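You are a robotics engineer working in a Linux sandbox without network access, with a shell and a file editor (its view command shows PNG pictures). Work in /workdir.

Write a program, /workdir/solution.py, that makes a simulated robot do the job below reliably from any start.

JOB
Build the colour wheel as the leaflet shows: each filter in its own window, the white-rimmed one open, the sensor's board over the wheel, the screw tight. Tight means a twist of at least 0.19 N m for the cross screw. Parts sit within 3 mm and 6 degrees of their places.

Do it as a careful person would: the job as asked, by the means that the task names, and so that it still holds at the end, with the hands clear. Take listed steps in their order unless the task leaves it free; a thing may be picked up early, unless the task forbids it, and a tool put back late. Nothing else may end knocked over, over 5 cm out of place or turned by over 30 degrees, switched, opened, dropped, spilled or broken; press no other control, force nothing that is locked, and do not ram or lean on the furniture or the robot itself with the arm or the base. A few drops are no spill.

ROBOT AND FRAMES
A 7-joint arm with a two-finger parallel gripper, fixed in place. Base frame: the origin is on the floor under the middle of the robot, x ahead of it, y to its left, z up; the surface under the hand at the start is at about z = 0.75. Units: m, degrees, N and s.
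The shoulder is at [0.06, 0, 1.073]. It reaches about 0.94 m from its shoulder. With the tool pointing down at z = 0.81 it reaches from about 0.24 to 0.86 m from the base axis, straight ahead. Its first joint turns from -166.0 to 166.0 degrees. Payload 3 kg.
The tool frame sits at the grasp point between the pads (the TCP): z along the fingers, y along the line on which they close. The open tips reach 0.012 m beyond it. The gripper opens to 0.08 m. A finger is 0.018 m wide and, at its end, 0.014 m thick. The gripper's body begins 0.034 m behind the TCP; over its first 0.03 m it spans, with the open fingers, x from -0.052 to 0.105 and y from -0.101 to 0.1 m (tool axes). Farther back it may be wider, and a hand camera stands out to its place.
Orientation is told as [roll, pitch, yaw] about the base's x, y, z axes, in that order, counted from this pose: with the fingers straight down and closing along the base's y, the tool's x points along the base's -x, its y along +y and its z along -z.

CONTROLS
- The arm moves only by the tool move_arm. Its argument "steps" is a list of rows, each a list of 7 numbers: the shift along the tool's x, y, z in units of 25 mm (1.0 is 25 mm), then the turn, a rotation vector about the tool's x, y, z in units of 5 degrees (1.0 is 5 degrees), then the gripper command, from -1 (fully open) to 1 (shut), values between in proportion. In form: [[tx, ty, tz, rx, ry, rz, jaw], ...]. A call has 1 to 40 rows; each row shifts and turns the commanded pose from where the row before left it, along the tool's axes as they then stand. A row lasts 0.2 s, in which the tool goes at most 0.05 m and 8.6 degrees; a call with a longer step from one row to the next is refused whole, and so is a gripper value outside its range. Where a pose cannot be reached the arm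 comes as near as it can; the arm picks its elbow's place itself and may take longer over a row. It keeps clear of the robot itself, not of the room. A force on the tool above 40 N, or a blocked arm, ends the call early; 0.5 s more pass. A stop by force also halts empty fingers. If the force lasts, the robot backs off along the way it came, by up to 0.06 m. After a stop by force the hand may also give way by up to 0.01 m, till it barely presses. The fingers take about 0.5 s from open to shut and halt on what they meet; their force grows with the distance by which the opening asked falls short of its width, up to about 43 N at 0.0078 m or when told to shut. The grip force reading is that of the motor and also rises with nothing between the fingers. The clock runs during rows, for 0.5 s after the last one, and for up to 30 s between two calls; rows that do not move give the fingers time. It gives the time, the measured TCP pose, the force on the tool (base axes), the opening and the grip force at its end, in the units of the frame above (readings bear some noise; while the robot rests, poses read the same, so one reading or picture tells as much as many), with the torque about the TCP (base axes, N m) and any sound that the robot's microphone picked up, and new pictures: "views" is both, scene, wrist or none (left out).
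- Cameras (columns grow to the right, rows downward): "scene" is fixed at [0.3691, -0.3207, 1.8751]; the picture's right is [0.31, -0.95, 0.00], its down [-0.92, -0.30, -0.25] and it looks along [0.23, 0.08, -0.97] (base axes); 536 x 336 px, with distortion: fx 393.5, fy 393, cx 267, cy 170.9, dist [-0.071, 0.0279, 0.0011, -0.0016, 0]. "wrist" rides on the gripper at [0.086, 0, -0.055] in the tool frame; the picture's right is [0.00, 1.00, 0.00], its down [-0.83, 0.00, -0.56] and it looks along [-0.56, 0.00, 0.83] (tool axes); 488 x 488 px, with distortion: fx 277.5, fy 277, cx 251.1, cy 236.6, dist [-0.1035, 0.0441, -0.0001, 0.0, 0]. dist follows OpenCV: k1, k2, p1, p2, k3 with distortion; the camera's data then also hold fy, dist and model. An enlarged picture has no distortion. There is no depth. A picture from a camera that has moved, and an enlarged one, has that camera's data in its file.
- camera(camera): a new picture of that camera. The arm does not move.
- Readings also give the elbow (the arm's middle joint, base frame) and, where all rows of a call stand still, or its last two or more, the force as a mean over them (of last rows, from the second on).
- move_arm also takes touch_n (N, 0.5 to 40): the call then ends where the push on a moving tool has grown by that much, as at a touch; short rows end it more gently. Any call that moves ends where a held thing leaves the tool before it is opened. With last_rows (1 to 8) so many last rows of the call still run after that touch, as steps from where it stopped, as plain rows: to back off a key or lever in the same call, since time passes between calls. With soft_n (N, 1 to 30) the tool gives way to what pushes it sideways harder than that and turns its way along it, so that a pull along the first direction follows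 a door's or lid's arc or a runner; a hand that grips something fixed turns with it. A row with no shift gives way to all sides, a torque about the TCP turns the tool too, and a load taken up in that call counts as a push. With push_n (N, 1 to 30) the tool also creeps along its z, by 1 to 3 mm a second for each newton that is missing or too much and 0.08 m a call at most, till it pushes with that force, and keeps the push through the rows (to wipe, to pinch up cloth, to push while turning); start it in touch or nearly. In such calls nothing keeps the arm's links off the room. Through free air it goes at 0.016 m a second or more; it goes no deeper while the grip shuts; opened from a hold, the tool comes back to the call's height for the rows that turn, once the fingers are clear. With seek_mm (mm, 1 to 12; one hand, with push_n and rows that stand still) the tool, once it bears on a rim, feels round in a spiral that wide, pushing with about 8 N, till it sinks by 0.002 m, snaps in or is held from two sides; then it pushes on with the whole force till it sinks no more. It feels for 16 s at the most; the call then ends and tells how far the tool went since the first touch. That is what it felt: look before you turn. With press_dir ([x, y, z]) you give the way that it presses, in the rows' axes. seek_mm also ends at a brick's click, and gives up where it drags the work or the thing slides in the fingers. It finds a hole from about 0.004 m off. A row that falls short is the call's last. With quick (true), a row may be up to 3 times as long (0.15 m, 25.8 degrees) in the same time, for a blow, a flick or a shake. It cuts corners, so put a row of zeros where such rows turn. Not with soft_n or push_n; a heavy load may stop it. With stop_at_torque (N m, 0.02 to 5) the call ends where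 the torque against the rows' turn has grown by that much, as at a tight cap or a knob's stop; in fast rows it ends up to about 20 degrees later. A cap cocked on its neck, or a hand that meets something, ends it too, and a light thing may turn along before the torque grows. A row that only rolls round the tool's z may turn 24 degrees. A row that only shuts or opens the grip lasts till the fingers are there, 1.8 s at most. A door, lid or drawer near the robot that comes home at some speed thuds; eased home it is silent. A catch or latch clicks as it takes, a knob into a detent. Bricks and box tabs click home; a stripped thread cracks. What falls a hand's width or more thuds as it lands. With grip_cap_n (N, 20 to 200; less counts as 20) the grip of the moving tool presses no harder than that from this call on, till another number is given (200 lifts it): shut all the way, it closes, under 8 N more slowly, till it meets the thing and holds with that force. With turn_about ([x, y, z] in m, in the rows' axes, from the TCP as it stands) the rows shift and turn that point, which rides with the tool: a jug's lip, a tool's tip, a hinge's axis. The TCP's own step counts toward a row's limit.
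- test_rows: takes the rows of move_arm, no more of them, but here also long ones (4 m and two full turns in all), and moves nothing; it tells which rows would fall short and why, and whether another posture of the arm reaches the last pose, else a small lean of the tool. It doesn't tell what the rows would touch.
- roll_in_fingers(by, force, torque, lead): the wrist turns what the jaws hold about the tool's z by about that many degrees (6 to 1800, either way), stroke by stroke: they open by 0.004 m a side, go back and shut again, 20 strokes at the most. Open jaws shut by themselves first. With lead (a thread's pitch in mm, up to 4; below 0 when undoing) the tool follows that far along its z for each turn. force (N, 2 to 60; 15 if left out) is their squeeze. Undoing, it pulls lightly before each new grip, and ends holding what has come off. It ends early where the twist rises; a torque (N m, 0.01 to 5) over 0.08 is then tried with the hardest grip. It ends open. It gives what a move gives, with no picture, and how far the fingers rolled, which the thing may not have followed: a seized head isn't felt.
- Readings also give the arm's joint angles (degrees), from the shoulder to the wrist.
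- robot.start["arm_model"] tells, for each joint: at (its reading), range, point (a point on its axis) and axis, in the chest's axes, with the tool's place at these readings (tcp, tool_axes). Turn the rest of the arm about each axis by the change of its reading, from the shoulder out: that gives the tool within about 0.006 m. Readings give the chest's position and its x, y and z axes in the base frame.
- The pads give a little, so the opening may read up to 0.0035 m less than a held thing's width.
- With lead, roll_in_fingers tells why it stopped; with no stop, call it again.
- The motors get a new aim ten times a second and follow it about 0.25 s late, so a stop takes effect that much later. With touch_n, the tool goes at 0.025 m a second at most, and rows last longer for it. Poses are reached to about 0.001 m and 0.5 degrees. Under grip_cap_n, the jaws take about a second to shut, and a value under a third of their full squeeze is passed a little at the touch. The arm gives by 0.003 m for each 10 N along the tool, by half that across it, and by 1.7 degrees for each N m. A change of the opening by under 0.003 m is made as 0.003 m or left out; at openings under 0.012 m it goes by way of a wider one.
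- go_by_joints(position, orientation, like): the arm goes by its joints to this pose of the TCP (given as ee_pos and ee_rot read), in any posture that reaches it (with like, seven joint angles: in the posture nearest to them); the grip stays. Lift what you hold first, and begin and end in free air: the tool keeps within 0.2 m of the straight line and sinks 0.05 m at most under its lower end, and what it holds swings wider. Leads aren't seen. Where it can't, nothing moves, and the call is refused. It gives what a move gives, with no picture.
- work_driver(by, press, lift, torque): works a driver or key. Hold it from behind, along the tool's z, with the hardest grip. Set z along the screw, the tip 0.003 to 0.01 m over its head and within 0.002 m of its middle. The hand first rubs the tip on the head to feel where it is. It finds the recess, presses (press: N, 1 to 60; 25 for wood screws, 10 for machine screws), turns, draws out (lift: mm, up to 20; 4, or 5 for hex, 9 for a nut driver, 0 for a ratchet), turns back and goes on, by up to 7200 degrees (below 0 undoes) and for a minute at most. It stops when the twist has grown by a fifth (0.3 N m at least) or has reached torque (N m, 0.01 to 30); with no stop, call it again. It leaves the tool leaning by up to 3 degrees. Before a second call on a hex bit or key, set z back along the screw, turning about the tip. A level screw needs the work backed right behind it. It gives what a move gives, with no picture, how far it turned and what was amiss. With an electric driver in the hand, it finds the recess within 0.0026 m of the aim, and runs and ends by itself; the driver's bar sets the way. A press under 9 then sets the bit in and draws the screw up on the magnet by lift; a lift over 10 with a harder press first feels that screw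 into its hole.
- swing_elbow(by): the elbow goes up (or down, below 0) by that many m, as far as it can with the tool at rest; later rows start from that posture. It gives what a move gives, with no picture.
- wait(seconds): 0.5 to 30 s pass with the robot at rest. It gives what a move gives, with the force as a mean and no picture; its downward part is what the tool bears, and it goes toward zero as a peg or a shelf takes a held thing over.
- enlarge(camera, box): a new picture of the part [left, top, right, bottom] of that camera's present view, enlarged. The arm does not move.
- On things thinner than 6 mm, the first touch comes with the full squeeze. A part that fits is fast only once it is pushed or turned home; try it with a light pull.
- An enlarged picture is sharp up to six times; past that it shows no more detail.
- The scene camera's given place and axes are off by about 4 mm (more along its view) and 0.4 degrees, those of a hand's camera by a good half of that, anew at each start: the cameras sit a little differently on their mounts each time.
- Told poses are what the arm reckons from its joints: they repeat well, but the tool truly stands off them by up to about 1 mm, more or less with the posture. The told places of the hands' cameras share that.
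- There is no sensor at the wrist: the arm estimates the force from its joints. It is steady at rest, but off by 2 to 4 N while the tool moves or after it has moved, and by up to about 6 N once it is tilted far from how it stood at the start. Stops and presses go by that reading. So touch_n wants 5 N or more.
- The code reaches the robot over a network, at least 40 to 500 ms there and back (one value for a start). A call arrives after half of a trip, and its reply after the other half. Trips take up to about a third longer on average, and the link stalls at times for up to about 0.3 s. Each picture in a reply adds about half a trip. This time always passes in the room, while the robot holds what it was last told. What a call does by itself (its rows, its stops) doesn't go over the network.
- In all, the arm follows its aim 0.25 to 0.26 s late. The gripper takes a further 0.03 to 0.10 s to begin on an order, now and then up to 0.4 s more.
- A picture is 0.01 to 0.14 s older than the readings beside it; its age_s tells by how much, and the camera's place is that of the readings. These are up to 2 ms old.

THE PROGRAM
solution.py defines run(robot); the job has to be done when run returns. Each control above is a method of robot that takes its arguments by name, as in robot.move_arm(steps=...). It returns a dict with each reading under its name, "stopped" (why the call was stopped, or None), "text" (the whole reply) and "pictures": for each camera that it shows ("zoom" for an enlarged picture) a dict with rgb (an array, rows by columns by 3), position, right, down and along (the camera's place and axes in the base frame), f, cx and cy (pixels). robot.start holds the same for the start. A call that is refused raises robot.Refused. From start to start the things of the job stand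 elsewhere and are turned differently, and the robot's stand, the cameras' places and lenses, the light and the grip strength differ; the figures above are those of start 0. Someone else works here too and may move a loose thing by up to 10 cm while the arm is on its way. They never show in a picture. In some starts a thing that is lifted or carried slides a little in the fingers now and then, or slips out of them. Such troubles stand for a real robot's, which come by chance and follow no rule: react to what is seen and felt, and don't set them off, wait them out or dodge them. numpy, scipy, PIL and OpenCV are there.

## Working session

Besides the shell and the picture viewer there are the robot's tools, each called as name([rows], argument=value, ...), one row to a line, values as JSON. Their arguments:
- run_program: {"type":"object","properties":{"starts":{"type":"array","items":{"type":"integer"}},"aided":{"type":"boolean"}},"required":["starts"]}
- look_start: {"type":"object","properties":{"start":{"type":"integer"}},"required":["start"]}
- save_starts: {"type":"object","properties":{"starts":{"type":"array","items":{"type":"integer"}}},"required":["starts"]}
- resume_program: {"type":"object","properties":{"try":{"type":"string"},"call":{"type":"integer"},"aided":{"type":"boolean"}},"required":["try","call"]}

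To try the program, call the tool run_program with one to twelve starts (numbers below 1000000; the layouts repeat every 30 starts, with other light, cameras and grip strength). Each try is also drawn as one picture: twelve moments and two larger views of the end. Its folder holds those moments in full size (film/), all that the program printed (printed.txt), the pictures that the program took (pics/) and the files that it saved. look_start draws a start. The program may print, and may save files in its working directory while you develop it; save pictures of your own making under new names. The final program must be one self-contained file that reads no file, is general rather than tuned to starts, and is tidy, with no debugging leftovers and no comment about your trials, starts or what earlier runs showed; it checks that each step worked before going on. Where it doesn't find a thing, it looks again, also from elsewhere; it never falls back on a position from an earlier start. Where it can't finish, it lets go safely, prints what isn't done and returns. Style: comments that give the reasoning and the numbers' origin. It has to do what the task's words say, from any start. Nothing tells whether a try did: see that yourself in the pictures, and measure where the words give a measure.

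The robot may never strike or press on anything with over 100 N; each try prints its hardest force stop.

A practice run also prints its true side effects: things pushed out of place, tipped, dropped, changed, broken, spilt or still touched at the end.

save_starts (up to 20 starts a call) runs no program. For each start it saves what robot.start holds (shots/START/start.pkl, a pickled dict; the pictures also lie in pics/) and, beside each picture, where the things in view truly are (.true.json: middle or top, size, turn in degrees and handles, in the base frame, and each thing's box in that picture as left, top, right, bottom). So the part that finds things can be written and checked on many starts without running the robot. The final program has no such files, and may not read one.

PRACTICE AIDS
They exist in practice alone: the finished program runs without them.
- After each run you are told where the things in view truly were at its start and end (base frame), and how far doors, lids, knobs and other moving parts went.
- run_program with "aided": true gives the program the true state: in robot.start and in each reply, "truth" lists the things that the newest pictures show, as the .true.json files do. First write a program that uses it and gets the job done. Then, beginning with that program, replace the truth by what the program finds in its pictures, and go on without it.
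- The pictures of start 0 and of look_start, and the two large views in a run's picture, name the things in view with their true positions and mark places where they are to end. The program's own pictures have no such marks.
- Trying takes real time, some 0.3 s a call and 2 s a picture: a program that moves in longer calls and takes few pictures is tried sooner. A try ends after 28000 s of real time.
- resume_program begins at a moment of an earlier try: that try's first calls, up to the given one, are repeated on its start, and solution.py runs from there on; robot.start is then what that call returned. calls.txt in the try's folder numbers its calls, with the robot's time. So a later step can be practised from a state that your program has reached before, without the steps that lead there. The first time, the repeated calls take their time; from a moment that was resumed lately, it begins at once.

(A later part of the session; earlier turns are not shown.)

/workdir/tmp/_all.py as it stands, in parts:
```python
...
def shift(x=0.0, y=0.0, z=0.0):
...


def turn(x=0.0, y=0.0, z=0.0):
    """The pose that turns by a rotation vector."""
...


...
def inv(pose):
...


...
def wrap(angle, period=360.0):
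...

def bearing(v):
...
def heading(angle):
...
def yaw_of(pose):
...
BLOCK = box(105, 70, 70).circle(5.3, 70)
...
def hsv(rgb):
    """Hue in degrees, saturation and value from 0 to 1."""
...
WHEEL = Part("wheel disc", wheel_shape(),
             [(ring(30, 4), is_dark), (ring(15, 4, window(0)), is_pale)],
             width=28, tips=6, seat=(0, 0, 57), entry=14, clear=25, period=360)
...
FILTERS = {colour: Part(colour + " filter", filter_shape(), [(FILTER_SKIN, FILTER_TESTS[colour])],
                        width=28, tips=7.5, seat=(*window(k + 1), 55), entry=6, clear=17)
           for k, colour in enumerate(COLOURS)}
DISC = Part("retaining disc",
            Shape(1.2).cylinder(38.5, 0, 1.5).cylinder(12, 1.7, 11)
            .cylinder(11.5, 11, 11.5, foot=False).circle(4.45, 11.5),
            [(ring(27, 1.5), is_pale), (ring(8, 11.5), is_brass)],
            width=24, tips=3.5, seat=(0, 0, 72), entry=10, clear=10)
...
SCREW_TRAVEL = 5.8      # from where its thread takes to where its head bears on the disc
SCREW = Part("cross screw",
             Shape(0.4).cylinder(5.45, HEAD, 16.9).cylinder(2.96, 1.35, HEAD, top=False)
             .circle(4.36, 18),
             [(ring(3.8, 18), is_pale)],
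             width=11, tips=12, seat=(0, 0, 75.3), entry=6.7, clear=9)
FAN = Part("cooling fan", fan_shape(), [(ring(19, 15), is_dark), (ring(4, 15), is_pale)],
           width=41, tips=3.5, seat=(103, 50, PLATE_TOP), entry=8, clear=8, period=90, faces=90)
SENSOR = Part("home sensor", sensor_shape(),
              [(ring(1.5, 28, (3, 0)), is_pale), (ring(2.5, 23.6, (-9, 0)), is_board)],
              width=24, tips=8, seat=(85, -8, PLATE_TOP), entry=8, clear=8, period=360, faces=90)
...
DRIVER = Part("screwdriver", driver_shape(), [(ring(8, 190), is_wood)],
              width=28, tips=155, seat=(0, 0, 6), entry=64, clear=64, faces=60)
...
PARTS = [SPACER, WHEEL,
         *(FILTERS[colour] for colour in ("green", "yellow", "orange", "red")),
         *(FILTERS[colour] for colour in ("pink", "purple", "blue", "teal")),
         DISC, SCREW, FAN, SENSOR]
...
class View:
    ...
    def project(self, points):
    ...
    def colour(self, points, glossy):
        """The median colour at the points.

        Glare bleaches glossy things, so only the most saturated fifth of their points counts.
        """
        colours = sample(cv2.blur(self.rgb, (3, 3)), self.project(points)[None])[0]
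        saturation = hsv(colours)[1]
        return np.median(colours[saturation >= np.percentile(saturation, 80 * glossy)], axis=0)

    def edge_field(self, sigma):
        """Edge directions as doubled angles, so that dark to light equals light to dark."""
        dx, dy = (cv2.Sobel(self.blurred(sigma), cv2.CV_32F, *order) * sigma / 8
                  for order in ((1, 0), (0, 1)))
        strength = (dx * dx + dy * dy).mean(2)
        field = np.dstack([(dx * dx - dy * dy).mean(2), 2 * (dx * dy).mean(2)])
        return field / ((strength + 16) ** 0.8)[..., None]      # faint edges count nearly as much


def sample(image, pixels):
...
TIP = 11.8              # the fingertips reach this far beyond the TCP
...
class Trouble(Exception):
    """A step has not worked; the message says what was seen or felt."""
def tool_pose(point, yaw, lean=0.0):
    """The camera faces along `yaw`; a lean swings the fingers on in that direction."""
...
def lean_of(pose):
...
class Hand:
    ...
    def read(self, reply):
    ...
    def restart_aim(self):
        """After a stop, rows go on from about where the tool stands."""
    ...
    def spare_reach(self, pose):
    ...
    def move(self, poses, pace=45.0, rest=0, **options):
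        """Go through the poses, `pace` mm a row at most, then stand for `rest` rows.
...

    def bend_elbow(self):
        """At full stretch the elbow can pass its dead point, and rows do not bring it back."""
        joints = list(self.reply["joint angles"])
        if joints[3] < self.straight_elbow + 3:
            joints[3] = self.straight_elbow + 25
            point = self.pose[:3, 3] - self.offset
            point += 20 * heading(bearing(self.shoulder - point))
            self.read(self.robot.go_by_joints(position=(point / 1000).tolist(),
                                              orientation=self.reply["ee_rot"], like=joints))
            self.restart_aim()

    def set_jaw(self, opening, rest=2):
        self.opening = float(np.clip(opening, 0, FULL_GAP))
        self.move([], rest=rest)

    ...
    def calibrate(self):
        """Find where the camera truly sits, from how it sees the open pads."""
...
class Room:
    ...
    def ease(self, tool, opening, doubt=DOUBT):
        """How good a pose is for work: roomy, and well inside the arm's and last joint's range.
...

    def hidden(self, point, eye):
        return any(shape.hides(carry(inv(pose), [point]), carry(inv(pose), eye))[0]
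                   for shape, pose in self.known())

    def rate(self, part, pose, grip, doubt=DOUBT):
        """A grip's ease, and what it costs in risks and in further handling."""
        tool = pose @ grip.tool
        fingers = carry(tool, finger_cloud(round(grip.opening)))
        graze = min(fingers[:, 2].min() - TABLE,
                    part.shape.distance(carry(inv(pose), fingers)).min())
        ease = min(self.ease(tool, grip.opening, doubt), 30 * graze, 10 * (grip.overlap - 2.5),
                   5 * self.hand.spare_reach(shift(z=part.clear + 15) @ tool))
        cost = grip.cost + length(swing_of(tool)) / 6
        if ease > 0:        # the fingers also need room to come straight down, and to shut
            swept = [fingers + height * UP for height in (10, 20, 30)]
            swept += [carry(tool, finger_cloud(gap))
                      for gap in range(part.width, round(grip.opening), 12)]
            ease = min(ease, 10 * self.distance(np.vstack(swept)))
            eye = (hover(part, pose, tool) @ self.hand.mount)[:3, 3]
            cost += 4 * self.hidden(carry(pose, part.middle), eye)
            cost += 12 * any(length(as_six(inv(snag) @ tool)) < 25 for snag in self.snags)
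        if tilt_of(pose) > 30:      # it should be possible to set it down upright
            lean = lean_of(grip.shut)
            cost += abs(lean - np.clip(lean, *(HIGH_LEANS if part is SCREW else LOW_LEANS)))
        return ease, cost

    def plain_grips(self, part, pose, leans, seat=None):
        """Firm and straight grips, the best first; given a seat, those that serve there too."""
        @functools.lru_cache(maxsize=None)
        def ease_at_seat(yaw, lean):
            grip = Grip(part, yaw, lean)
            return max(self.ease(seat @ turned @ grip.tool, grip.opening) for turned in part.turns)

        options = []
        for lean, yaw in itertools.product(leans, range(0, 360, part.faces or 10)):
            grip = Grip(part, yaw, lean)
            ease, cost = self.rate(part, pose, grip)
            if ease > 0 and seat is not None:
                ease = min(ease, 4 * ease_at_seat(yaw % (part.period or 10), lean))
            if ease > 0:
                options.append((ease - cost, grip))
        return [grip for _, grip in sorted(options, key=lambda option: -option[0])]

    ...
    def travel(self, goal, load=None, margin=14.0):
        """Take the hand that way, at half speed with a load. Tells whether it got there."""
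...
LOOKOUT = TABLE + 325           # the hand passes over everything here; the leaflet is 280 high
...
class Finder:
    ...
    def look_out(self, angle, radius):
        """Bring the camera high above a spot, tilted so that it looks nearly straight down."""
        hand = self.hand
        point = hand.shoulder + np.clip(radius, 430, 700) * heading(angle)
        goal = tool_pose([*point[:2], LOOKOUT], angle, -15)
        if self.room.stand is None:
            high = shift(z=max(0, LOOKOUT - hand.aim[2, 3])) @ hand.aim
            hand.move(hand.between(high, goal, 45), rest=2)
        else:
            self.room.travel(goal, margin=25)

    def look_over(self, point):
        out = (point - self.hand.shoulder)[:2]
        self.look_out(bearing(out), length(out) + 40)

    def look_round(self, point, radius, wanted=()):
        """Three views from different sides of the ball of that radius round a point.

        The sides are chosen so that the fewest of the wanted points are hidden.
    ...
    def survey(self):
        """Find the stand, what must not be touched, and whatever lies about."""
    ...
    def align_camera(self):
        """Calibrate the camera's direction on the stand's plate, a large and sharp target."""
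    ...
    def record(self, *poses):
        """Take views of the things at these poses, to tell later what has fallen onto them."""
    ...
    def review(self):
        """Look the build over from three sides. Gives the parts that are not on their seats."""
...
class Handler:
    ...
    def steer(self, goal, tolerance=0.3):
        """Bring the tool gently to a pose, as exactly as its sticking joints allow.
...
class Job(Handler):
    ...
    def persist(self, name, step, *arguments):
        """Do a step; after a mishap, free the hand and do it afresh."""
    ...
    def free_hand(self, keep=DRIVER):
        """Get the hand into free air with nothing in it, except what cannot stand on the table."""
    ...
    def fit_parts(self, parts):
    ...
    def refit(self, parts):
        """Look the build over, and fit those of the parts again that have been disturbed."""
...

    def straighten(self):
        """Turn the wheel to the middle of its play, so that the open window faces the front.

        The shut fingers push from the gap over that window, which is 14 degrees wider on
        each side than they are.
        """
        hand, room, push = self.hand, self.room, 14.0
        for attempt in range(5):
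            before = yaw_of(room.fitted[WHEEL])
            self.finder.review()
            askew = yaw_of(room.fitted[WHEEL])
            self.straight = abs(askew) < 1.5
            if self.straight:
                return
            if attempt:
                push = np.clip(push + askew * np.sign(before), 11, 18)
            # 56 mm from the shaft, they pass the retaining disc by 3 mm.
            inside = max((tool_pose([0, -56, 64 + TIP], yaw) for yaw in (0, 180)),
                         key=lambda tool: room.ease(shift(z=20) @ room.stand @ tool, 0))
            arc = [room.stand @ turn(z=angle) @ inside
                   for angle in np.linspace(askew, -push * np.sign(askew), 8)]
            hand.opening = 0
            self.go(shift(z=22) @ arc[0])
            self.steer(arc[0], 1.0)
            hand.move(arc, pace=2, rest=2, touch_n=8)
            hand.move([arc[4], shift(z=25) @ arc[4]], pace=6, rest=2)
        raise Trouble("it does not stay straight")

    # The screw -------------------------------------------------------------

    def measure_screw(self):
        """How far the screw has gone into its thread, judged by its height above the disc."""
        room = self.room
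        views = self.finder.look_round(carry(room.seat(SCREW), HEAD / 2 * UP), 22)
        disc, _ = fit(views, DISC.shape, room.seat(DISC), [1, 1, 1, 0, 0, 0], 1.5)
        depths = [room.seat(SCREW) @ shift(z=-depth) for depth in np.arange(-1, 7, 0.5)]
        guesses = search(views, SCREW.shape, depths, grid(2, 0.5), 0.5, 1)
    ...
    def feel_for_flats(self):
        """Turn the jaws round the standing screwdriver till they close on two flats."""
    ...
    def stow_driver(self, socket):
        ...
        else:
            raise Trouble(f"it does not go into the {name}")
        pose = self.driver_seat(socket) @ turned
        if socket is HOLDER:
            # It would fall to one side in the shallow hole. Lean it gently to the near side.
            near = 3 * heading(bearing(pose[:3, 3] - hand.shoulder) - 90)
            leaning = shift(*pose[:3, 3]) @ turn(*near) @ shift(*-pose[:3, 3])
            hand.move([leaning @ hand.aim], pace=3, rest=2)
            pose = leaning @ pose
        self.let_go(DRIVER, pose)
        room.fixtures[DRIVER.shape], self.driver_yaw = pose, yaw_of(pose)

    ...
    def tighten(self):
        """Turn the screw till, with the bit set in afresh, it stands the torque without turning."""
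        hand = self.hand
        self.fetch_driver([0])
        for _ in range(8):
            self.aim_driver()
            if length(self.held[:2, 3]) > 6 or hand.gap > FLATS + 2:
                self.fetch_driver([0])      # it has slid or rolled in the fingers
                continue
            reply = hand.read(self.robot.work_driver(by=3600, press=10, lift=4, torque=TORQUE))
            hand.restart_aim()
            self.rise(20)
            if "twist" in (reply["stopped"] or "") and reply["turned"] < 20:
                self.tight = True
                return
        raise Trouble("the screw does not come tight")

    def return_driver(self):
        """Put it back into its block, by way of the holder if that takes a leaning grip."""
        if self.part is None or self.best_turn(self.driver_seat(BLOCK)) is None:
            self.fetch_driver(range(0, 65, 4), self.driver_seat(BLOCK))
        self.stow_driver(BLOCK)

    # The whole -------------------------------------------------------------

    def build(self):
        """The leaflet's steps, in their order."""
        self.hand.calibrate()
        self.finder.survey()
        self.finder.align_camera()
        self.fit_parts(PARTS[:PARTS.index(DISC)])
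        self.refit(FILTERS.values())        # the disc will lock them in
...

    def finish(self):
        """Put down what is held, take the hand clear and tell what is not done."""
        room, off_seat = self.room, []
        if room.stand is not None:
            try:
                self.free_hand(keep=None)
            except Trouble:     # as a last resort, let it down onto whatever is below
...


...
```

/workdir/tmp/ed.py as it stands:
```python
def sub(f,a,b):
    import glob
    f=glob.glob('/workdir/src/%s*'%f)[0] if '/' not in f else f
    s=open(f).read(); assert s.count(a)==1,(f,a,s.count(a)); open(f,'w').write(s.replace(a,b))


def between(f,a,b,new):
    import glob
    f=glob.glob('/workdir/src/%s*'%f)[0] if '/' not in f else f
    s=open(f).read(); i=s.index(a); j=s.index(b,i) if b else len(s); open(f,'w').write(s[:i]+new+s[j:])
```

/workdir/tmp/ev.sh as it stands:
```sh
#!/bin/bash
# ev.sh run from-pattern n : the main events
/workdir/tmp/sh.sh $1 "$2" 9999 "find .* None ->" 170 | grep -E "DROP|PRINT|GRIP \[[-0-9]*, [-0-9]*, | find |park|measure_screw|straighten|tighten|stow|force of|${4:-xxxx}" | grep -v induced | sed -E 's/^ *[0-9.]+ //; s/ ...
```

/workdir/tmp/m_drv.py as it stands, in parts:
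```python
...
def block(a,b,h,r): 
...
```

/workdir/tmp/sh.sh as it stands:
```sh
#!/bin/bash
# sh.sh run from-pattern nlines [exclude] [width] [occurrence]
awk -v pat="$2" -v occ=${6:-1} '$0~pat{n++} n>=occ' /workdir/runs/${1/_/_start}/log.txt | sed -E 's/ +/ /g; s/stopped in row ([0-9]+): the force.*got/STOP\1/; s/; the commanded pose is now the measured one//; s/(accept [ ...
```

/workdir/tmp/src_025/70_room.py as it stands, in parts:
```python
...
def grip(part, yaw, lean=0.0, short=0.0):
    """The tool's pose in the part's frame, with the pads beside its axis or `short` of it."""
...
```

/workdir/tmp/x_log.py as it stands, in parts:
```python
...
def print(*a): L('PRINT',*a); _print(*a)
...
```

```bash
cd /workdir; for r in 040_60 040_62 040_86 040_89 041_64 041_66 041_77; do tmp/sh.sh $r ">>> straighten" 999 | grep -E "touch_n': 8|accept wheel" | head -5 | awk '/accept/{printf " %s",$NF} /move/{printf " F%s %s",$14,$15}'; echo; done; cat > /tmp/e.py <<'EOF'
import sys; sys.path.insert(0,'/workdir/tmp')
from ed import *
between('40','        Glare bleaches glossy things','    def edge_field','''        Glare bleaches glossy things, so only the most saturated fifth of their points counts,
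        but for those of another hue, which belong to something in front.
        """
        colours = sample(cv2.blur(self.rgb, (3, 3)), self.project(points)[None])[0]
        hue, saturation, _ = hsv(colours)
        saturation *= np.abs(wrap(hue - hsv(colours.mean(0))[0])) < 25
        return np.median(colours[saturation >= np.percentile(saturation, 80 * glossy)], axis=0)

''')
between('50','    def bend_elbow','    def set_jaw','''    def repose(self, point, joints):
        """Go by the joints to a point, turned as now, in the posture nearest to those angles."""
        self.read(self.robot.go_by_joints(position=((point - self.offset) / 1000).tolist(),
                                          orientation=self.reply["ee_rot"], like=joints))
        self.restart_aim()

    def bend_elbow(self):
        """At full stretch the elbow can pass its dead point, and rows do not bring it back."""
        joints, point = list(self.reply["joint angles"]), self.pose[:3, 3]
        if joints[3] < self.straight_elbow + 3:
            joints[3] = self.straight_elbow + 25
            self.repose(point + 20 * heading(bearing(self.shoulder - point)), joints)

    @property
    def elbow_drift(self):
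        """How far the first joint is turned from the hand's direction. Rows let this grow."""
        return self.reply["joint angles"][0] - bearing(self.pose[:3, 3] - self.shoulder)

    def centre_elbow(self):
        first, second, _, fourth, _, sixth, last = self.reply["joint angles"]
        self.repose(self.pose[:3, 3],
                    [first - self.elbow_drift, abs(second), 0.0, fourth, 0.0, sixth, last])

''')
between('80','        hand = self.hand\n        point = hand.shoulder + np.clip(radius','    def look_over','''        hand = self.hand

        def go(out):
            goal = tool_pose([*(hand.shoulder + out * heading(angle))[:2], LOOKOUT], angle, -15)
            if self.room.stand is None:
                high = shift(z=max(0, LOOKOUT - hand.aim[2, 3])) @ hand.aim
                hand.move(hand.between(high, goal, 45), rest=2)
            else:
                self.room.travel(goal, margin=25)

        if abs(hand.elbow_drift) > 35:
            go(540)     # the upper arm stands nearly upright, so the hand hardly moves with it
            hand.centre_elbow()
        go(np.clip(radius, 430, 700))

''')
sub('70','''            return max(self.ease(seat @ turned @ grip.tool, grip.opening) for turned in part.turns)
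''','''            tools = [seat @ turned @ grip.tool for turned in part.turns]
            return max(min(4 * self.ease(tool, grip.opening), self.reach_above(part, tool) - 8)
                       for tool in tools)
''')
sub('70','min(ease, 4 * ease_at_seat(','min(ease, ease_at_seat(')
sub('70','5 * self.hand.spare_reach(shift(z=part.clear + 15) @ tool))','5 * self.reach_above(part, tool))')
sub('70','''    def hidden(self''','''    def reach_above(self, part, tool):
        """The reach to spare once the tool has lifted the part clear."""
        return self.hand.spare_reach(shift(z=part.clear + 15) @ tool)

    def hidden(self''')
sub('90','''            pose = leaning @ pose
''','''            held = inv(hand.aim) @ leaning @ pose
            if abs(lean_of(inv(held))) < 5:     # tightening may have rolled it in the fingers
                self.feel_for_flats()
            pose = hand.aim @ held
''')
between('90','    def straighten(self','    # The screw ---','''    def wheel_yaw(self):
        self.finder.review()
        return yaw_of(self.room.fitted[WHEEL])

    def straighten(self):
        """Turn the wheel to the middle of its play, so that the open window faces the front.

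        It is left a degree ahead, as the screw drags it back by up to 3 when it comes tight.
        The shut fingers push from the gap over that window, which is 14 degrees wider on
        each side than they are.
        """
        hand, room = self.hand, self.room
        ahead, push, askew = 1.0, 14.0, 0.0
        for _ in range(6):
            before, askew = askew, self.wheel_yaw() - ahead
            if abs(askew) < 1.2:
                return
            push = np.clip(push + askew * np.sign(before), 11, 18)
            # 56 mm from the shaft, they pass the retaining disc by 3 mm.
            inside = max((tool_pose([0, -56, 64 + TIP], yaw) for yaw in (0, 180)),
                         key=lambda tool: room.ease(shift(z=20) @ room.stand @ tool, 0))
            arc = [room.stand @ turn(z=ahead + angle) @ inside
                   for angle in np.linspace(askew, -push * np.sign(askew), 8)]
            hand.opening = 0
            self.go(shift(z=22) @ arc[0])
            self.steer(arc[0], 1.0)
            hand.move(arc, pace=2, rest=2, touch_n=12)
            hand.move([arc[4], shift(z=25) @ arc[4]], pace=6, rest=2)
        raise Trouble("it does not stay straight")

''')
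between('90','    # The whole ---','    def finish','''    def screw_down(self):
        """Tighten the screw with the screwdriver, and put that away."""
        self.finder.record(self.room.stand, self.room.fixtures.get(BLOCK, self.room.stand))
        self.persist(DRIVER.name, self.tighten)
        try:
            self.persist(DRIVER.name, self.return_driver)
        except Trouble:
            print("The screwdriver is not back in its block.")
            self.free_hand(keep=None)

    # The whole -------------------------------------------------------------

    def build(self):
        """The leaflet's steps, in their order."""
        self.hand.calibrate()
        self.finder.survey()
        self.finder.align_camera()
        self.fit_parts(PARTS[:PARTS.index(DISC)])
        self.refit(FILTERS.values())        # the disc will lock them in
        self.fit_parts([DISC, SCREW])
        self.persist(SCREW.name, self.start_screw)
        for _ in range(3):
            self.persist(WHEEL.name, self.straighten)
            self.screw_down()
            self.tight = self.measure_screw() > SCREW_TRAVEL - 0.7
            self.straight = abs(self.wheel_yaw()) < 3.2     # at 3.4 a window is 3 mm off
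            if self.tight and self.straight:
                break
        self.fit_parts([FAN, SENSOR])
        self.refit([FAN, SENSOR])

''')
sub('90','''                self.tight = True
''','')
EOF
python3 /tmp/e.py; for r in 66 77; do tmp/ev.sh 041_$r ">>> install orange" 12 "lower|accept|> None .* gap" | grep -v "fit#" | cut -c1-110; done; tmp/sh.sh 041_64 ">>> install cross" 40 | grep -E "fit#|PRINT|GRIP" | cut -c1-110 | head -7
```

```text
 -3.02] F(-0.7 3.3 -0.84] 0.11] -0.27]
 2.15] F(0.6 -0.6 -0.57] -0.46] -0.51]
 -2.42] F(-1.7 0.6 -1.11] -1.15] -1.08]
 3.10] F(3.9 -1.7 -0.15] 0.05] -0.19]
 -2.97] F(0.7 2.1 -0.60] -0.38] -0.29]
 -3.30] F(-1.9 -0.5 -0.11] -0.22] -0.23]
 -3.56] F(-2.0 2.3 -0.86] -0.86] -0.59]
c171 accept orange  -> False off [372.5 23.8 -55.1 -0.0 -0.0 45.1]
c179 measure_held -> None [-0.1 -0.0 -18.6 -0.0 -0.0 -59.9] gap 26.6
c182 measure_held -> None [-0.1 -0.0 -18.6 -0.0 0.0 -59.9] gap 26.6
c189 lower -> -0.2
c192 accept orange  -> False off [-1.2 -2.2 -0.1 0.2 0.1 70.2]
c198 accept orange  -> False off [-1.1 -2.3 0.4 -0.0 0.1 70.2]
c198 PRINT orange: it is not on its seat
c209 find orange (506.6 436.4 812.2) -> [503.9 435.4 805.7 -0.1 0.3 -0.0]
c209 accept orange  -> False off [-1.2 -2.6 0.5 -0.1 0.3 45.2]
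c217 measure_held -> None [0.3 -0.0 -19.5 -0.2 -0.3 -89.8] gap 26.6
c220 measure_held -> None [0.3 -0.0 -19.5 -0.2 -0.3 -89.8] gap 26.6
c226 lower -> 0.7
c149 accept orange  -> False off [120.0 143.1 -55.3 -0.0 0.1 44.7]
c157 measure_held -> None [2.5 0.0 -19.9 11.9 -0.9 -169.6] gap 26.9
c159 PRINT orange: stopped in row 9: the held thing left the tool
c168 find orange (663.2 450.0 892.5) -> [674.4 457.3 750.5 -0.1 -0.2 0.0]
c168 accept orange  -> False off [103.4 132.9 -54.8 -0.1 -0.1 44.7]
c176 measure_held -> None [0.2 0.0 -19.1 0.3 -0.0 -10.1] gap 26.9
c179 measure_held -> None [0.1 0.1 -19.0 0.3 0.1 -10.1] gap 26.9
c184 lower -> -0.1
c187 accept orange  -> False off [0.0 -3.2 0.6 0.0 0.0 119.9]
c193 accept orange  -> False off [0.1 -3.0 0.8 0.2 0.2 119.9]
c193 PRINT orange: it is not on its seat
c204 find orange (506.6 436.3 811.7) -> [504.3 434.2 805.3 -0.1 -0.0 -0.0]
 486.7 c332 fit#94 recognise SCREW.shape 0.80 [478.88 649.03 750.08 0.00 0.00 -0.00]
 486.7 c333 choose_grip ,,, -> GRIP [200, 0] twist 97.83 spare 28.79 clear 5.32
 496.0 c335 fit#95 confirm SCREW.shape 0.85 [479.62 647.68 750.59 0.00 0.00 -0.00]
 505.0 c343 fit#96 measure_held SCREW.shape 0.00 [479.75 647.83 762.10 0.02 0.05 -0.04]
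 505.0 c343 fit#97 measure_held SCREW.shape 0.00 [479.75 647.83 762.10 0.02 0.05 -0.04]
 505.0 c343 PRINT cross screw: it does not sit in the fingers as it was gripped
 535.0 c357 fit#98 fallen SCREW.shape 0.75 [282.62 685.70 750.52 -0.03 0.39 -0.00]
```

```bash
cd /workdir && wc -l src/* && cat build.py && cat tmp/ed.py && cat tmp/sh.sh tmp/ev.sh
```

```text
    80 src/10_geometry.py
   160 src/20_shape.py
   203 src/30_things.py
   220 src/40_vision.py
   277 src/50_hand.py
   281 src/60_survey.py
   262 src/70_room.py
   404 src/80_job.py
   390 src/90_job.py
  2277 total
import sys,glob
s=''.join(open(f).read() for f in sorted(glob.glob('/workdir/src/[0-9]*.py'))).rstrip()+'\n'
for f in sys.argv[1:]: s+='\n\n'+open(f).read()
open('/workdir/solution.py','w').write(s); compile(s,'solution.py','exec')
def sub(f,a,b):
    import glob
    f=glob.glob('/workdir/src/%s*'%f)[0] if '/' not in f else f
    s=open(f).read(); assert s.count(a)==1,(f,a,s.count(a)); open(f,'w').write(s.replace(a,b))


def between(f,a,b,new):
    import glob
    f=glob.glob('/workdir/src/%s*'%f)[0] if '/' not in f else f
    s=open(f).read(); i=s.index(a); j=s.index(b,i) if b else len(s); open(f,'w').write(s[:i]+new+s[j:])
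#!/bin/bash
# sh.sh run from-pattern nlines [exclude] [width] [occurrence]
awk -v pat="$2" -v occ=${6:-1} '$0~pat{n++} n>=occ' /workdir/runs/${1/_/_start}/log.txt | sed -E 's/ +/ /g; s/stopped in row ([0-9]+): the force.*got/STOP\1/; s/; the commanded pose is now the measured one//; s/(accept [a-z ]*)\[[^]]*\]/\1/; s/(choose_grip|lower|steer|best_turn) \[[^]]*\]/\1/' | grep -vE "${4:-xxxx}" | head -$3 | cut -c1-${5:-190}
#!/bin/bash
# ev.sh run from-pattern n : the main events
/workdir/tmp/sh.sh $1 "$2" 9999 "find .* None ->" 170 | grep -E "DROP|PRINT|GRIP \[[-0-9]*, [-0-9]*, | find |park|measure_screw|straighten|tighten|stow|force of|${4:-xxxx}" | grep -v induced | sed -E 's/^ *[0-9.]+ //; s/(\.[0-9])[0-9]/\1/g; s/choose_grip ,* -> //; s/ filter//' | head -$3
```

```bash
cd /workdir && cat src/90_job*
```

```text
# ----------------------------------------------------------------------------
# The job.
# ----------------------------------------------------------------------------

PITCH = 1.0             # the screw is an M6
TORQUE = 0.3            # N m; half as much again as the job asks for
FLATS = 28.0            # the jaws read 27.3 across the handle's flats and 31 across its corners


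class Job(Handler):
    """Fits the parts and tightens the screw."""

    def __init__(self, robot):
        super().__init__(robot)
        self.driver_yaw = None      # of the handle's flats, once it has left its block
        self.tight = False
        self.straight = False

    def persist(self, name, step, *arguments):
        """Do a step; after a mishap, free the hand and do it afresh."""
        for attempt in range(6):
            try:
                if attempt:
                    self.free_hand()
                return step(*arguments)
            except (Trouble, self.robot.Refused) as trouble:
                print(f"{name}: {trouble}")
        raise Trouble(f"gave up on the {name}")

    def free_hand(self, keep=DRIVER):
        """Get the hand into free air with nothing in it, except what cannot stand on the table."""
        if self.part is not None:
            self.last_seen[self.part] = carry(self.hand.pose @ self.held, self.part.middle)
        self.rise(15 + (self.part.clear if self.part else 10))
        if not self.holds():
            self.part, self.held = None, np.eye(4)
        elif self.part is not keep:
            self.park()

    # The parts -------------------------------------------------------------

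    def fetch(self, part):
        """Get the part into a grip that serves at its seat, setting it down between if need be.

        Nothing is gripped if it has fallen onto its seat by itself.
        """
        room = self.room
        for _ in range(4):
            pose = self.finder.find(part, self.last_seen.get(part))
            if room.accept(part, pose):
                return
            plain = self.choose_grip(pose, room.plain_grips(part, pose, (0, 8, -8, 18, -18),
                                                            room.seat(part)))
            grip = plain or self.choose_grip(pose, room.any_grips(part, pose))
            if grip is None:
                break
            self.grasp(part, pose, grip)
            self.rise(12)
            self.measure_held()
            # The screw would topple on the table, and there is room to lean at its seat.
            if plain or part is SCREW and self.best_turn(room.seat(part)) is not None:
                return
            self.park()
        raise Trouble("the hand cannot get at it")

    def measure_seat(self):
        room, part = self.room, self.part
        mouth = carry(room.seat(part), UP * part.entry)
        if part in FILTERS.values():
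            pose = self.measure_below(WHEEL.shape, room.pose_of(WHEEL), mouth, [2, 2, 1, 1, 1, 3],
                                      WHEEL_PLAY)
            if pose is None:
                raise Trouble("the wheel is not where it was")
            room.fitted[WHEEL] = inv(room.seat(WHEEL)) @ pose
        else:
            pose = self.measure_below(STAND, room.stand, mouth, [2, 2, 1, 0.3, 0.3, 0.4])
            if pose is None:
                raise Trouble("the stand is not where it was")
            room.stand = pose

    def place(self):
        """Lower the held part onto its seat, and aim anew if it catches on the way."""
        room, part = self.room, self.part
        turned = self.best_turn(room.seat(part))
        if turned is None:
            raise Trouble("the arm cannot bring it to its place as it is held")

        def tool_at(height):
            return room.seat(part) @ shift(z=height) @ turned @ inv(self.held)

        self.go(tool_at(part.clear + 12))
        for ahead in (0, 0, -1.2, 1.2):     # the camera judges places worst along its own view
            self.measure_held()
            self.measure_seat()
            self.steer(tool_at(part.clear + 6), 2.0)
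            self.steer(tool_at(part.entry + 2.5) @ shift(x=ahead))
            short = self.lower(tool_at(-0.5))
            if short < min(part.entry - 2.2, 5):    # it is past where it could catch
                return
            self.rise(part.clear + 12 - short)
        raise Trouble(f"it catches {short:.0f} mm above its seat")

    def install(self, part):
        finder = self.finder
        self.fetch(part)
        if part in self.room.fitted:
            return
        self.place()
        pose = self.hand.pose @ self.held
        self.let_go(part, pose)
        seated = upright(*self.room.seat(part)[:3, 3], yaw_of(pose))
        if not (finder.inspect(part, seated, [finder.close_up(part, seated)])
                or finder.inspect(part, seated, finder.look_round(carry(seated, part.middle),
                                                                  part.extent + 10))):
            raise Trouble("it is not on its seat")

    def fit_parts(self, parts):
        for part in parts:
            self.finder.record(self.room.stand)
            self.persist(part.name, self.install, part)

    def refit(self, parts):
        """Look the build over, and fit those of the parts again that have been disturbed."""
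        for part in set(self.finder.review()) & set(parts):
            print(f"{part.name}: it is no longer on its seat")
            del self.room.fitted[part]
            self.persist(part.name, self.install, part)

    def wheel_yaw(self):
        self.finder.review()
        return yaw_of(self.room.fitted[WHEEL])

    def straighten(self):
        """Turn the wheel to the middle of its play, so that the open window faces the front.

        It is left a degree ahead, as the screw drags it back by up to 3 when it comes tight.
        The shut fingers push from the gap over that window, which is 14 degrees wider on
        each side than they are.
        """
        hand, room = self.hand, self.room
        ahead, push, askew = 1.0, 14.0, 0.0
        for _ in range(6):
            before, askew = askew, self.wheel_yaw() - ahead
            if abs(askew) < 1.2:
                return
            push = np.clip(push + askew * np.sign(before), 11, 18)
            # 56 mm from the shaft, they pass the retaining disc by 3 mm.
            inside = max((tool_pose([0, -56, 64 + TIP], yaw) for yaw in (0, 180)),
                         key=lambda tool: room.ease(shift(z=20) @ room.stand @ tool, 0))
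            arc = [room.stand @ turn(z=ahead + angle) @ inside
                   for angle in np.linspace(askew, -push * np.sign(askew), 8)]
            hand.opening = 0
            self.go(shift(z=22) @ arc[0])
            self.steer(arc[0], 1.0)
            hand.move(arc, pace=2, rest=2, touch_n=12)
            hand.move([arc[4], shift(z=25) @ arc[4]], pace=6, rest=2)
        raise Trouble("it does not stay straight")

    # The screw -------------------------------------------------------------

    def measure_screw(self):
        """How far the screw has gone into its thread, judged by its height above the disc."""
        room = self.room
        views = self.finder.look_round(carry(room.seat(SCREW), HEAD / 2 * UP), 22)
        disc, _ = fit(views, DISC.shape, room.seat(DISC), [1, 1, 1, 0, 0, 0], 1.5)
        depths = [room.seat(SCREW) @ shift(z=-depth) for depth in np.arange(-1, 7, 0.5)]
        guesses = search(views, SCREW.shape, depths, grid(2, 0.5), 0.5, 1)
        if not guesses or not self.finder.inspect(SCREW, guesses[0], views):
            room.fitted.pop(SCREW, None)
            raise Trouble("it is not in its hole")
        return disc[2, 3] - room.seat(DISC)[2, 3] - room.fitted[SCREW][2, 3]

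    def start_screw(self):
        """Roll the screw in with the fingertips, so that it stands firm for the screwdriver.

        Three turns leave them 2 mm above the retaining disc, which they would drag round.
        """
        hand, room = self.hand, self.room
        if SCREW not in room.fitted:
            self.install(SCREW)
        pose = room.pose_of(SCREW)
        turns = 3 + min(0, room.fitted.pop(SCREW)[2, 3]) / PITCH
        if turns > 1:
            pose = upright(*pose[:3, 3], bearing(pose[:3, 3] - hand.shoulder))
            pose = self.reach_round(SCREW, pose, Grip(SCREW, hand.easy_twist, rise=HEAD - SCREW.tips))
            hand.read(self.robot.roll_in_fingers(by=float(360 * turns), lead=PITCH))
            hand.restart_aim()
            self.let_go(SCREW, pose)
        if self.measure_screw() < 1.5 * PITCH:
            raise Trouble("it has not taken the thread")

    def find_driver(self):
        room, finder = self.room, self.finder
        last_seen = self.last_seen.get(DRIVER)
        in_holder = HOLDER in room.fixtures and last_seen is not None and length(
            (last_seen - room.fixtures[HOLDER][:3, 3])[:2]) < 30
        for socket in (HOLDER, BLOCK) if in_holder else (BLOCK, HOLDER):
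            pose = finder.find_socket(socket, self.driver_yaw)
            if pose is not None:
                break
        room.fixtures.pop(DRIVER.shape, None)
        if pose is None:
            # The jaws can only close level on a fallen screwdriver; it rolls its flats to them.
            pose = finder.find(DRIVER, last_seen)
            pose = pose @ turn(z=bearing(pose[2, :2]))
        return pose

    def feel_for_flats(self):
        """Turn the jaws round the standing screwdriver till they close on two flats."""
        hand = self.hand
        for _ in range(6):
            if hand.gap < FLATS:
                return
            hand.set_jaw(DRIVER.width + PLAY)
            hand.move([hand.aim @ turn(z=10)], rest=1)
            hand.set_jaw(0)

    def fetch_driver(self, leans, seat=None):
        """Get the screwdriver into a plain grip with one of the leans.

        If it stands too far out for that, or has fallen, it is first stood in the screw holder.
        """
        hand, room = self.hand, self.room
        for _ in range(3):
            if self.part is DRIVER:
                self.stow_driver(HOLDER)
            pose = self.find_driver()
            plain = self.choose_grip(pose, room.plain_grips(DRIVER, pose, leans, seat))
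            grip = plain or self.choose_grip(pose, room.any_grips(DRIVER, pose))
            if grip is None:
                break
            room.fixtures[DRIVER.shape] = pose
            if not plain:
                self.finder.find_socket(HOLDER, 0)
            self.grasp(DRIVER, pose, grip)
            del room.fixtures[DRIVER.shape]
            if plain and seat is None:
                self.feel_for_flats()
            way_out = pose[:3, 2] if tilt_of(pose) < 15 else UP
            hand.move([shift(*(DRIVER.clear + 12) * way_out) @ hand.aim], pace=8, rest=2)
            self.measure_held()
            if plain:
                return
        raise Trouble("the hand cannot get at it")

    def driver_seat(self, socket):
        return upright(*self.room.fixtures[socket][:2, 3], TABLE + SOCKETS[socket][2])

    def stow_driver(self, socket):
        """Stand the screwdriver in a hole. It is let go only when its tip is at the bottom."""
        hand, room = self.hand, self.room
        name, radius, bottom, mouth = SOCKETS[socket]
        depth = mouth - bottom
        turned = self.best_turn(self.driver_seat(socket))
        if turned is None:
            raise Trouble(f"the arm cannot bring it to the {name} as it is held")

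        def tool_at(height, aside=np.zeros(3)):
            return shift(*(aside + height * UP)) @ self.driver_seat(socket) @ turned @ inv(self.held)

        self.go(tool_at(depth + 14))
        self.measure_held()
        if abs(lean_of(inv(self.held))) < 35:       # beyond this the hole is out of the picture
            seen = self.measure_below(socket, room.fixtures[socket],
                                      carry(room.fixtures[socket], mouth * UP), [2, 2, 0, 0, 0, 1])
            room.fixtures[socket] = room.fixtures[socket] if seen is None else seen
        # If the tip misses, feel about. Each touch tells something of where the hole is. The
        # camera judges the tip's place to some 4 mm along the way it faces, and 2 mm across.
        spots = grid(8, 0.8)
        odds = np.exp(-((spots ** 2).sum(1) + 3 * (spots @ hand.pose[:3, 1]) ** 2) / (2 * 4 ** 2))
        apart = np.linalg.norm(spots[:, None] - spots, axis=2)
        tip_fits = apart < radius - 0.8
        all_fits = apart < radius - (SHANK if depth > BLADES else 0.8)
        for _ in range(16):
            best = (all_fits @ odds).argmax()
            self.steer(tool_at(depth + 6, spots[best]), 0.5)
            short = self.lower(tool_at(-7)) - 7
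            if abs(short + 1) < 3.5 or not self.holds():
                break
            odds[all_fits[best] | (tip_fits[best] != (short < depth - 5))] *= 0.15
            self.rise(depth + 6 - short)
        else:
            raise Trouble(f"it does not go into the {name}")
        pose = self.driver_seat(socket) @ turned
        if socket is HOLDER:
            # It would fall to one side in the shallow hole. Lean it gently to the near side.
            near = 3 * heading(bearing(pose[:3, 3] - hand.shoulder) - 90)
            leaning = shift(*pose[:3, 3]) @ turn(*near) @ shift(*-pose[:3, 3])
            hand.move([leaning @ hand.aim], pace=3, rest=2)
            held = inv(hand.aim) @ leaning @ pose
            if abs(lean_of(inv(held))) < 5:     # tightening may have rolled it in the fingers
                self.feel_for_flats()
            pose = hand.aim @ held
        self.let_go(DRIVER, pose)
        room.fixtures[DRIVER.shape], self.driver_yaw = pose, yaw_of(pose)

    def aim_driver(self):
        """Hold the tip 5 mm above the screw, which is found by the disc round it."""
        hand, room = self.hand, self.room
        head = carry(room.pose_of(SCREW), SCREW.height * UP)
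        tool = hand.posed(head, 0, np.zeros(3))

        def tool_at(height):
            return shift(*(head + height * UP - carry(tool, self.held[:3, 3]))) @ tool

        self.go(tool_at(18))
        self.measure_held()
        disc = self.measure_below(DISC.shape, room.pose_of(DISC), head, [2, 2, 0.3, 0, 0, 0])
        if disc is not None:
            head[:2] = carry(disc, DISC.height * UP)[:2]
        self.steer(tool_at(5), 0.6)

    def tighten(self):
        """Turn the screw till, with the bit set in afresh, it stands the torque without turning."""
        hand = self.hand
        self.fetch_driver([0])
        for _ in range(8):
            self.aim_driver()
            if length(self.held[:2, 3]) > 6 or hand.gap > FLATS + 2:
                self.fetch_driver([0])      # it has slid or rolled in the fingers
                continue
            reply = hand.read(self.robot.work_driver(by=3600, press=10, lift=4, torque=TORQUE))
            hand.restart_aim()
            self.rise(20)
            if "twist" in (reply["stopped"] or "") and reply["turned"] < 20:
                return
        raise Trouble("the screw does not come tight")

    def return_driver(self):
        """Put it back into its block, by way of the holder if that takes a leaning grip."""
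        if self.part is None or self.best_turn(self.driver_seat(BLOCK)) is None:
            self.fetch_driver(range(0, 65, 4), self.driver_seat(BLOCK))
        self.stow_driver(BLOCK)

    def screw_down(self):
        """Tighten the screw with the screwdriver, and put that away."""
        self.finder.record(self.room.stand, self.room.fixtures.get(BLOCK, self.room.stand))
        self.persist(DRIVER.name, self.tighten)
        try:
            self.persist(DRIVER.name, self.return_driver)
        except Trouble:
            print("The screwdriver is not back in its block.")
            self.free_hand(keep=None)

    # The whole -------------------------------------------------------------

    def build(self):
        """The leaflet's steps, in their order."""
        self.hand.calibrate()
        self.finder.survey()
        self.finder.align_camera()
        self.fit_parts(PARTS[:PARTS.index(DISC)])
        self.refit(FILTERS.values())        # the disc will lock them in
        self.fit_parts([DISC, SCREW])
        self.persist(SCREW.name, self.start_screw)
        for _ in range(3):
            self.persist(WHEEL.name, self.straighten)
            self.screw_down()
            self.tight = self.measure_screw() > SCREW_TRAVEL - 0.7
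            self.straight = abs(self.wheel_yaw()) < 3.2     # at 3.4 a window is 3 mm off
            if self.tight and self.straight:
                break
        self.fit_parts([FAN, SENSOR])
        self.refit([FAN, SENSOR])

    def finish(self):
        """Put down what is held, take the hand clear and tell what is not done."""
        room, off_seat = self.room, []
        if room.stand is not None:
            try:
                self.free_hand(keep=None)
            except Trouble:     # as a last resort, let it down onto whatever is below
                self.lower(shift(z=TABLE))
                self.let_go(self.part, self.hand.pose @ self.held)
            off_seat = self.finder.review()
            self.finder.look_over(room.stand[:3, 3])
        undone = [f"the {part.name} is not on its seat" for part in PARTS
                  if part not in room.fitted or part in off_seat]
        undone += ["the screw is not tight"] * (not self.tight)
        undone += ["the wheel is not turned straight"] * (not self.straight)
        print("Not done: " + "; ".join(undone) + "." if undone else "The colour wheel is built.")


def run(robot):
    job = Job(robot)
    try:
        job.build()
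    except (Trouble, robot.Refused) as trouble:
        print(f"Stopped: {trouble}")
    job.finish()
```

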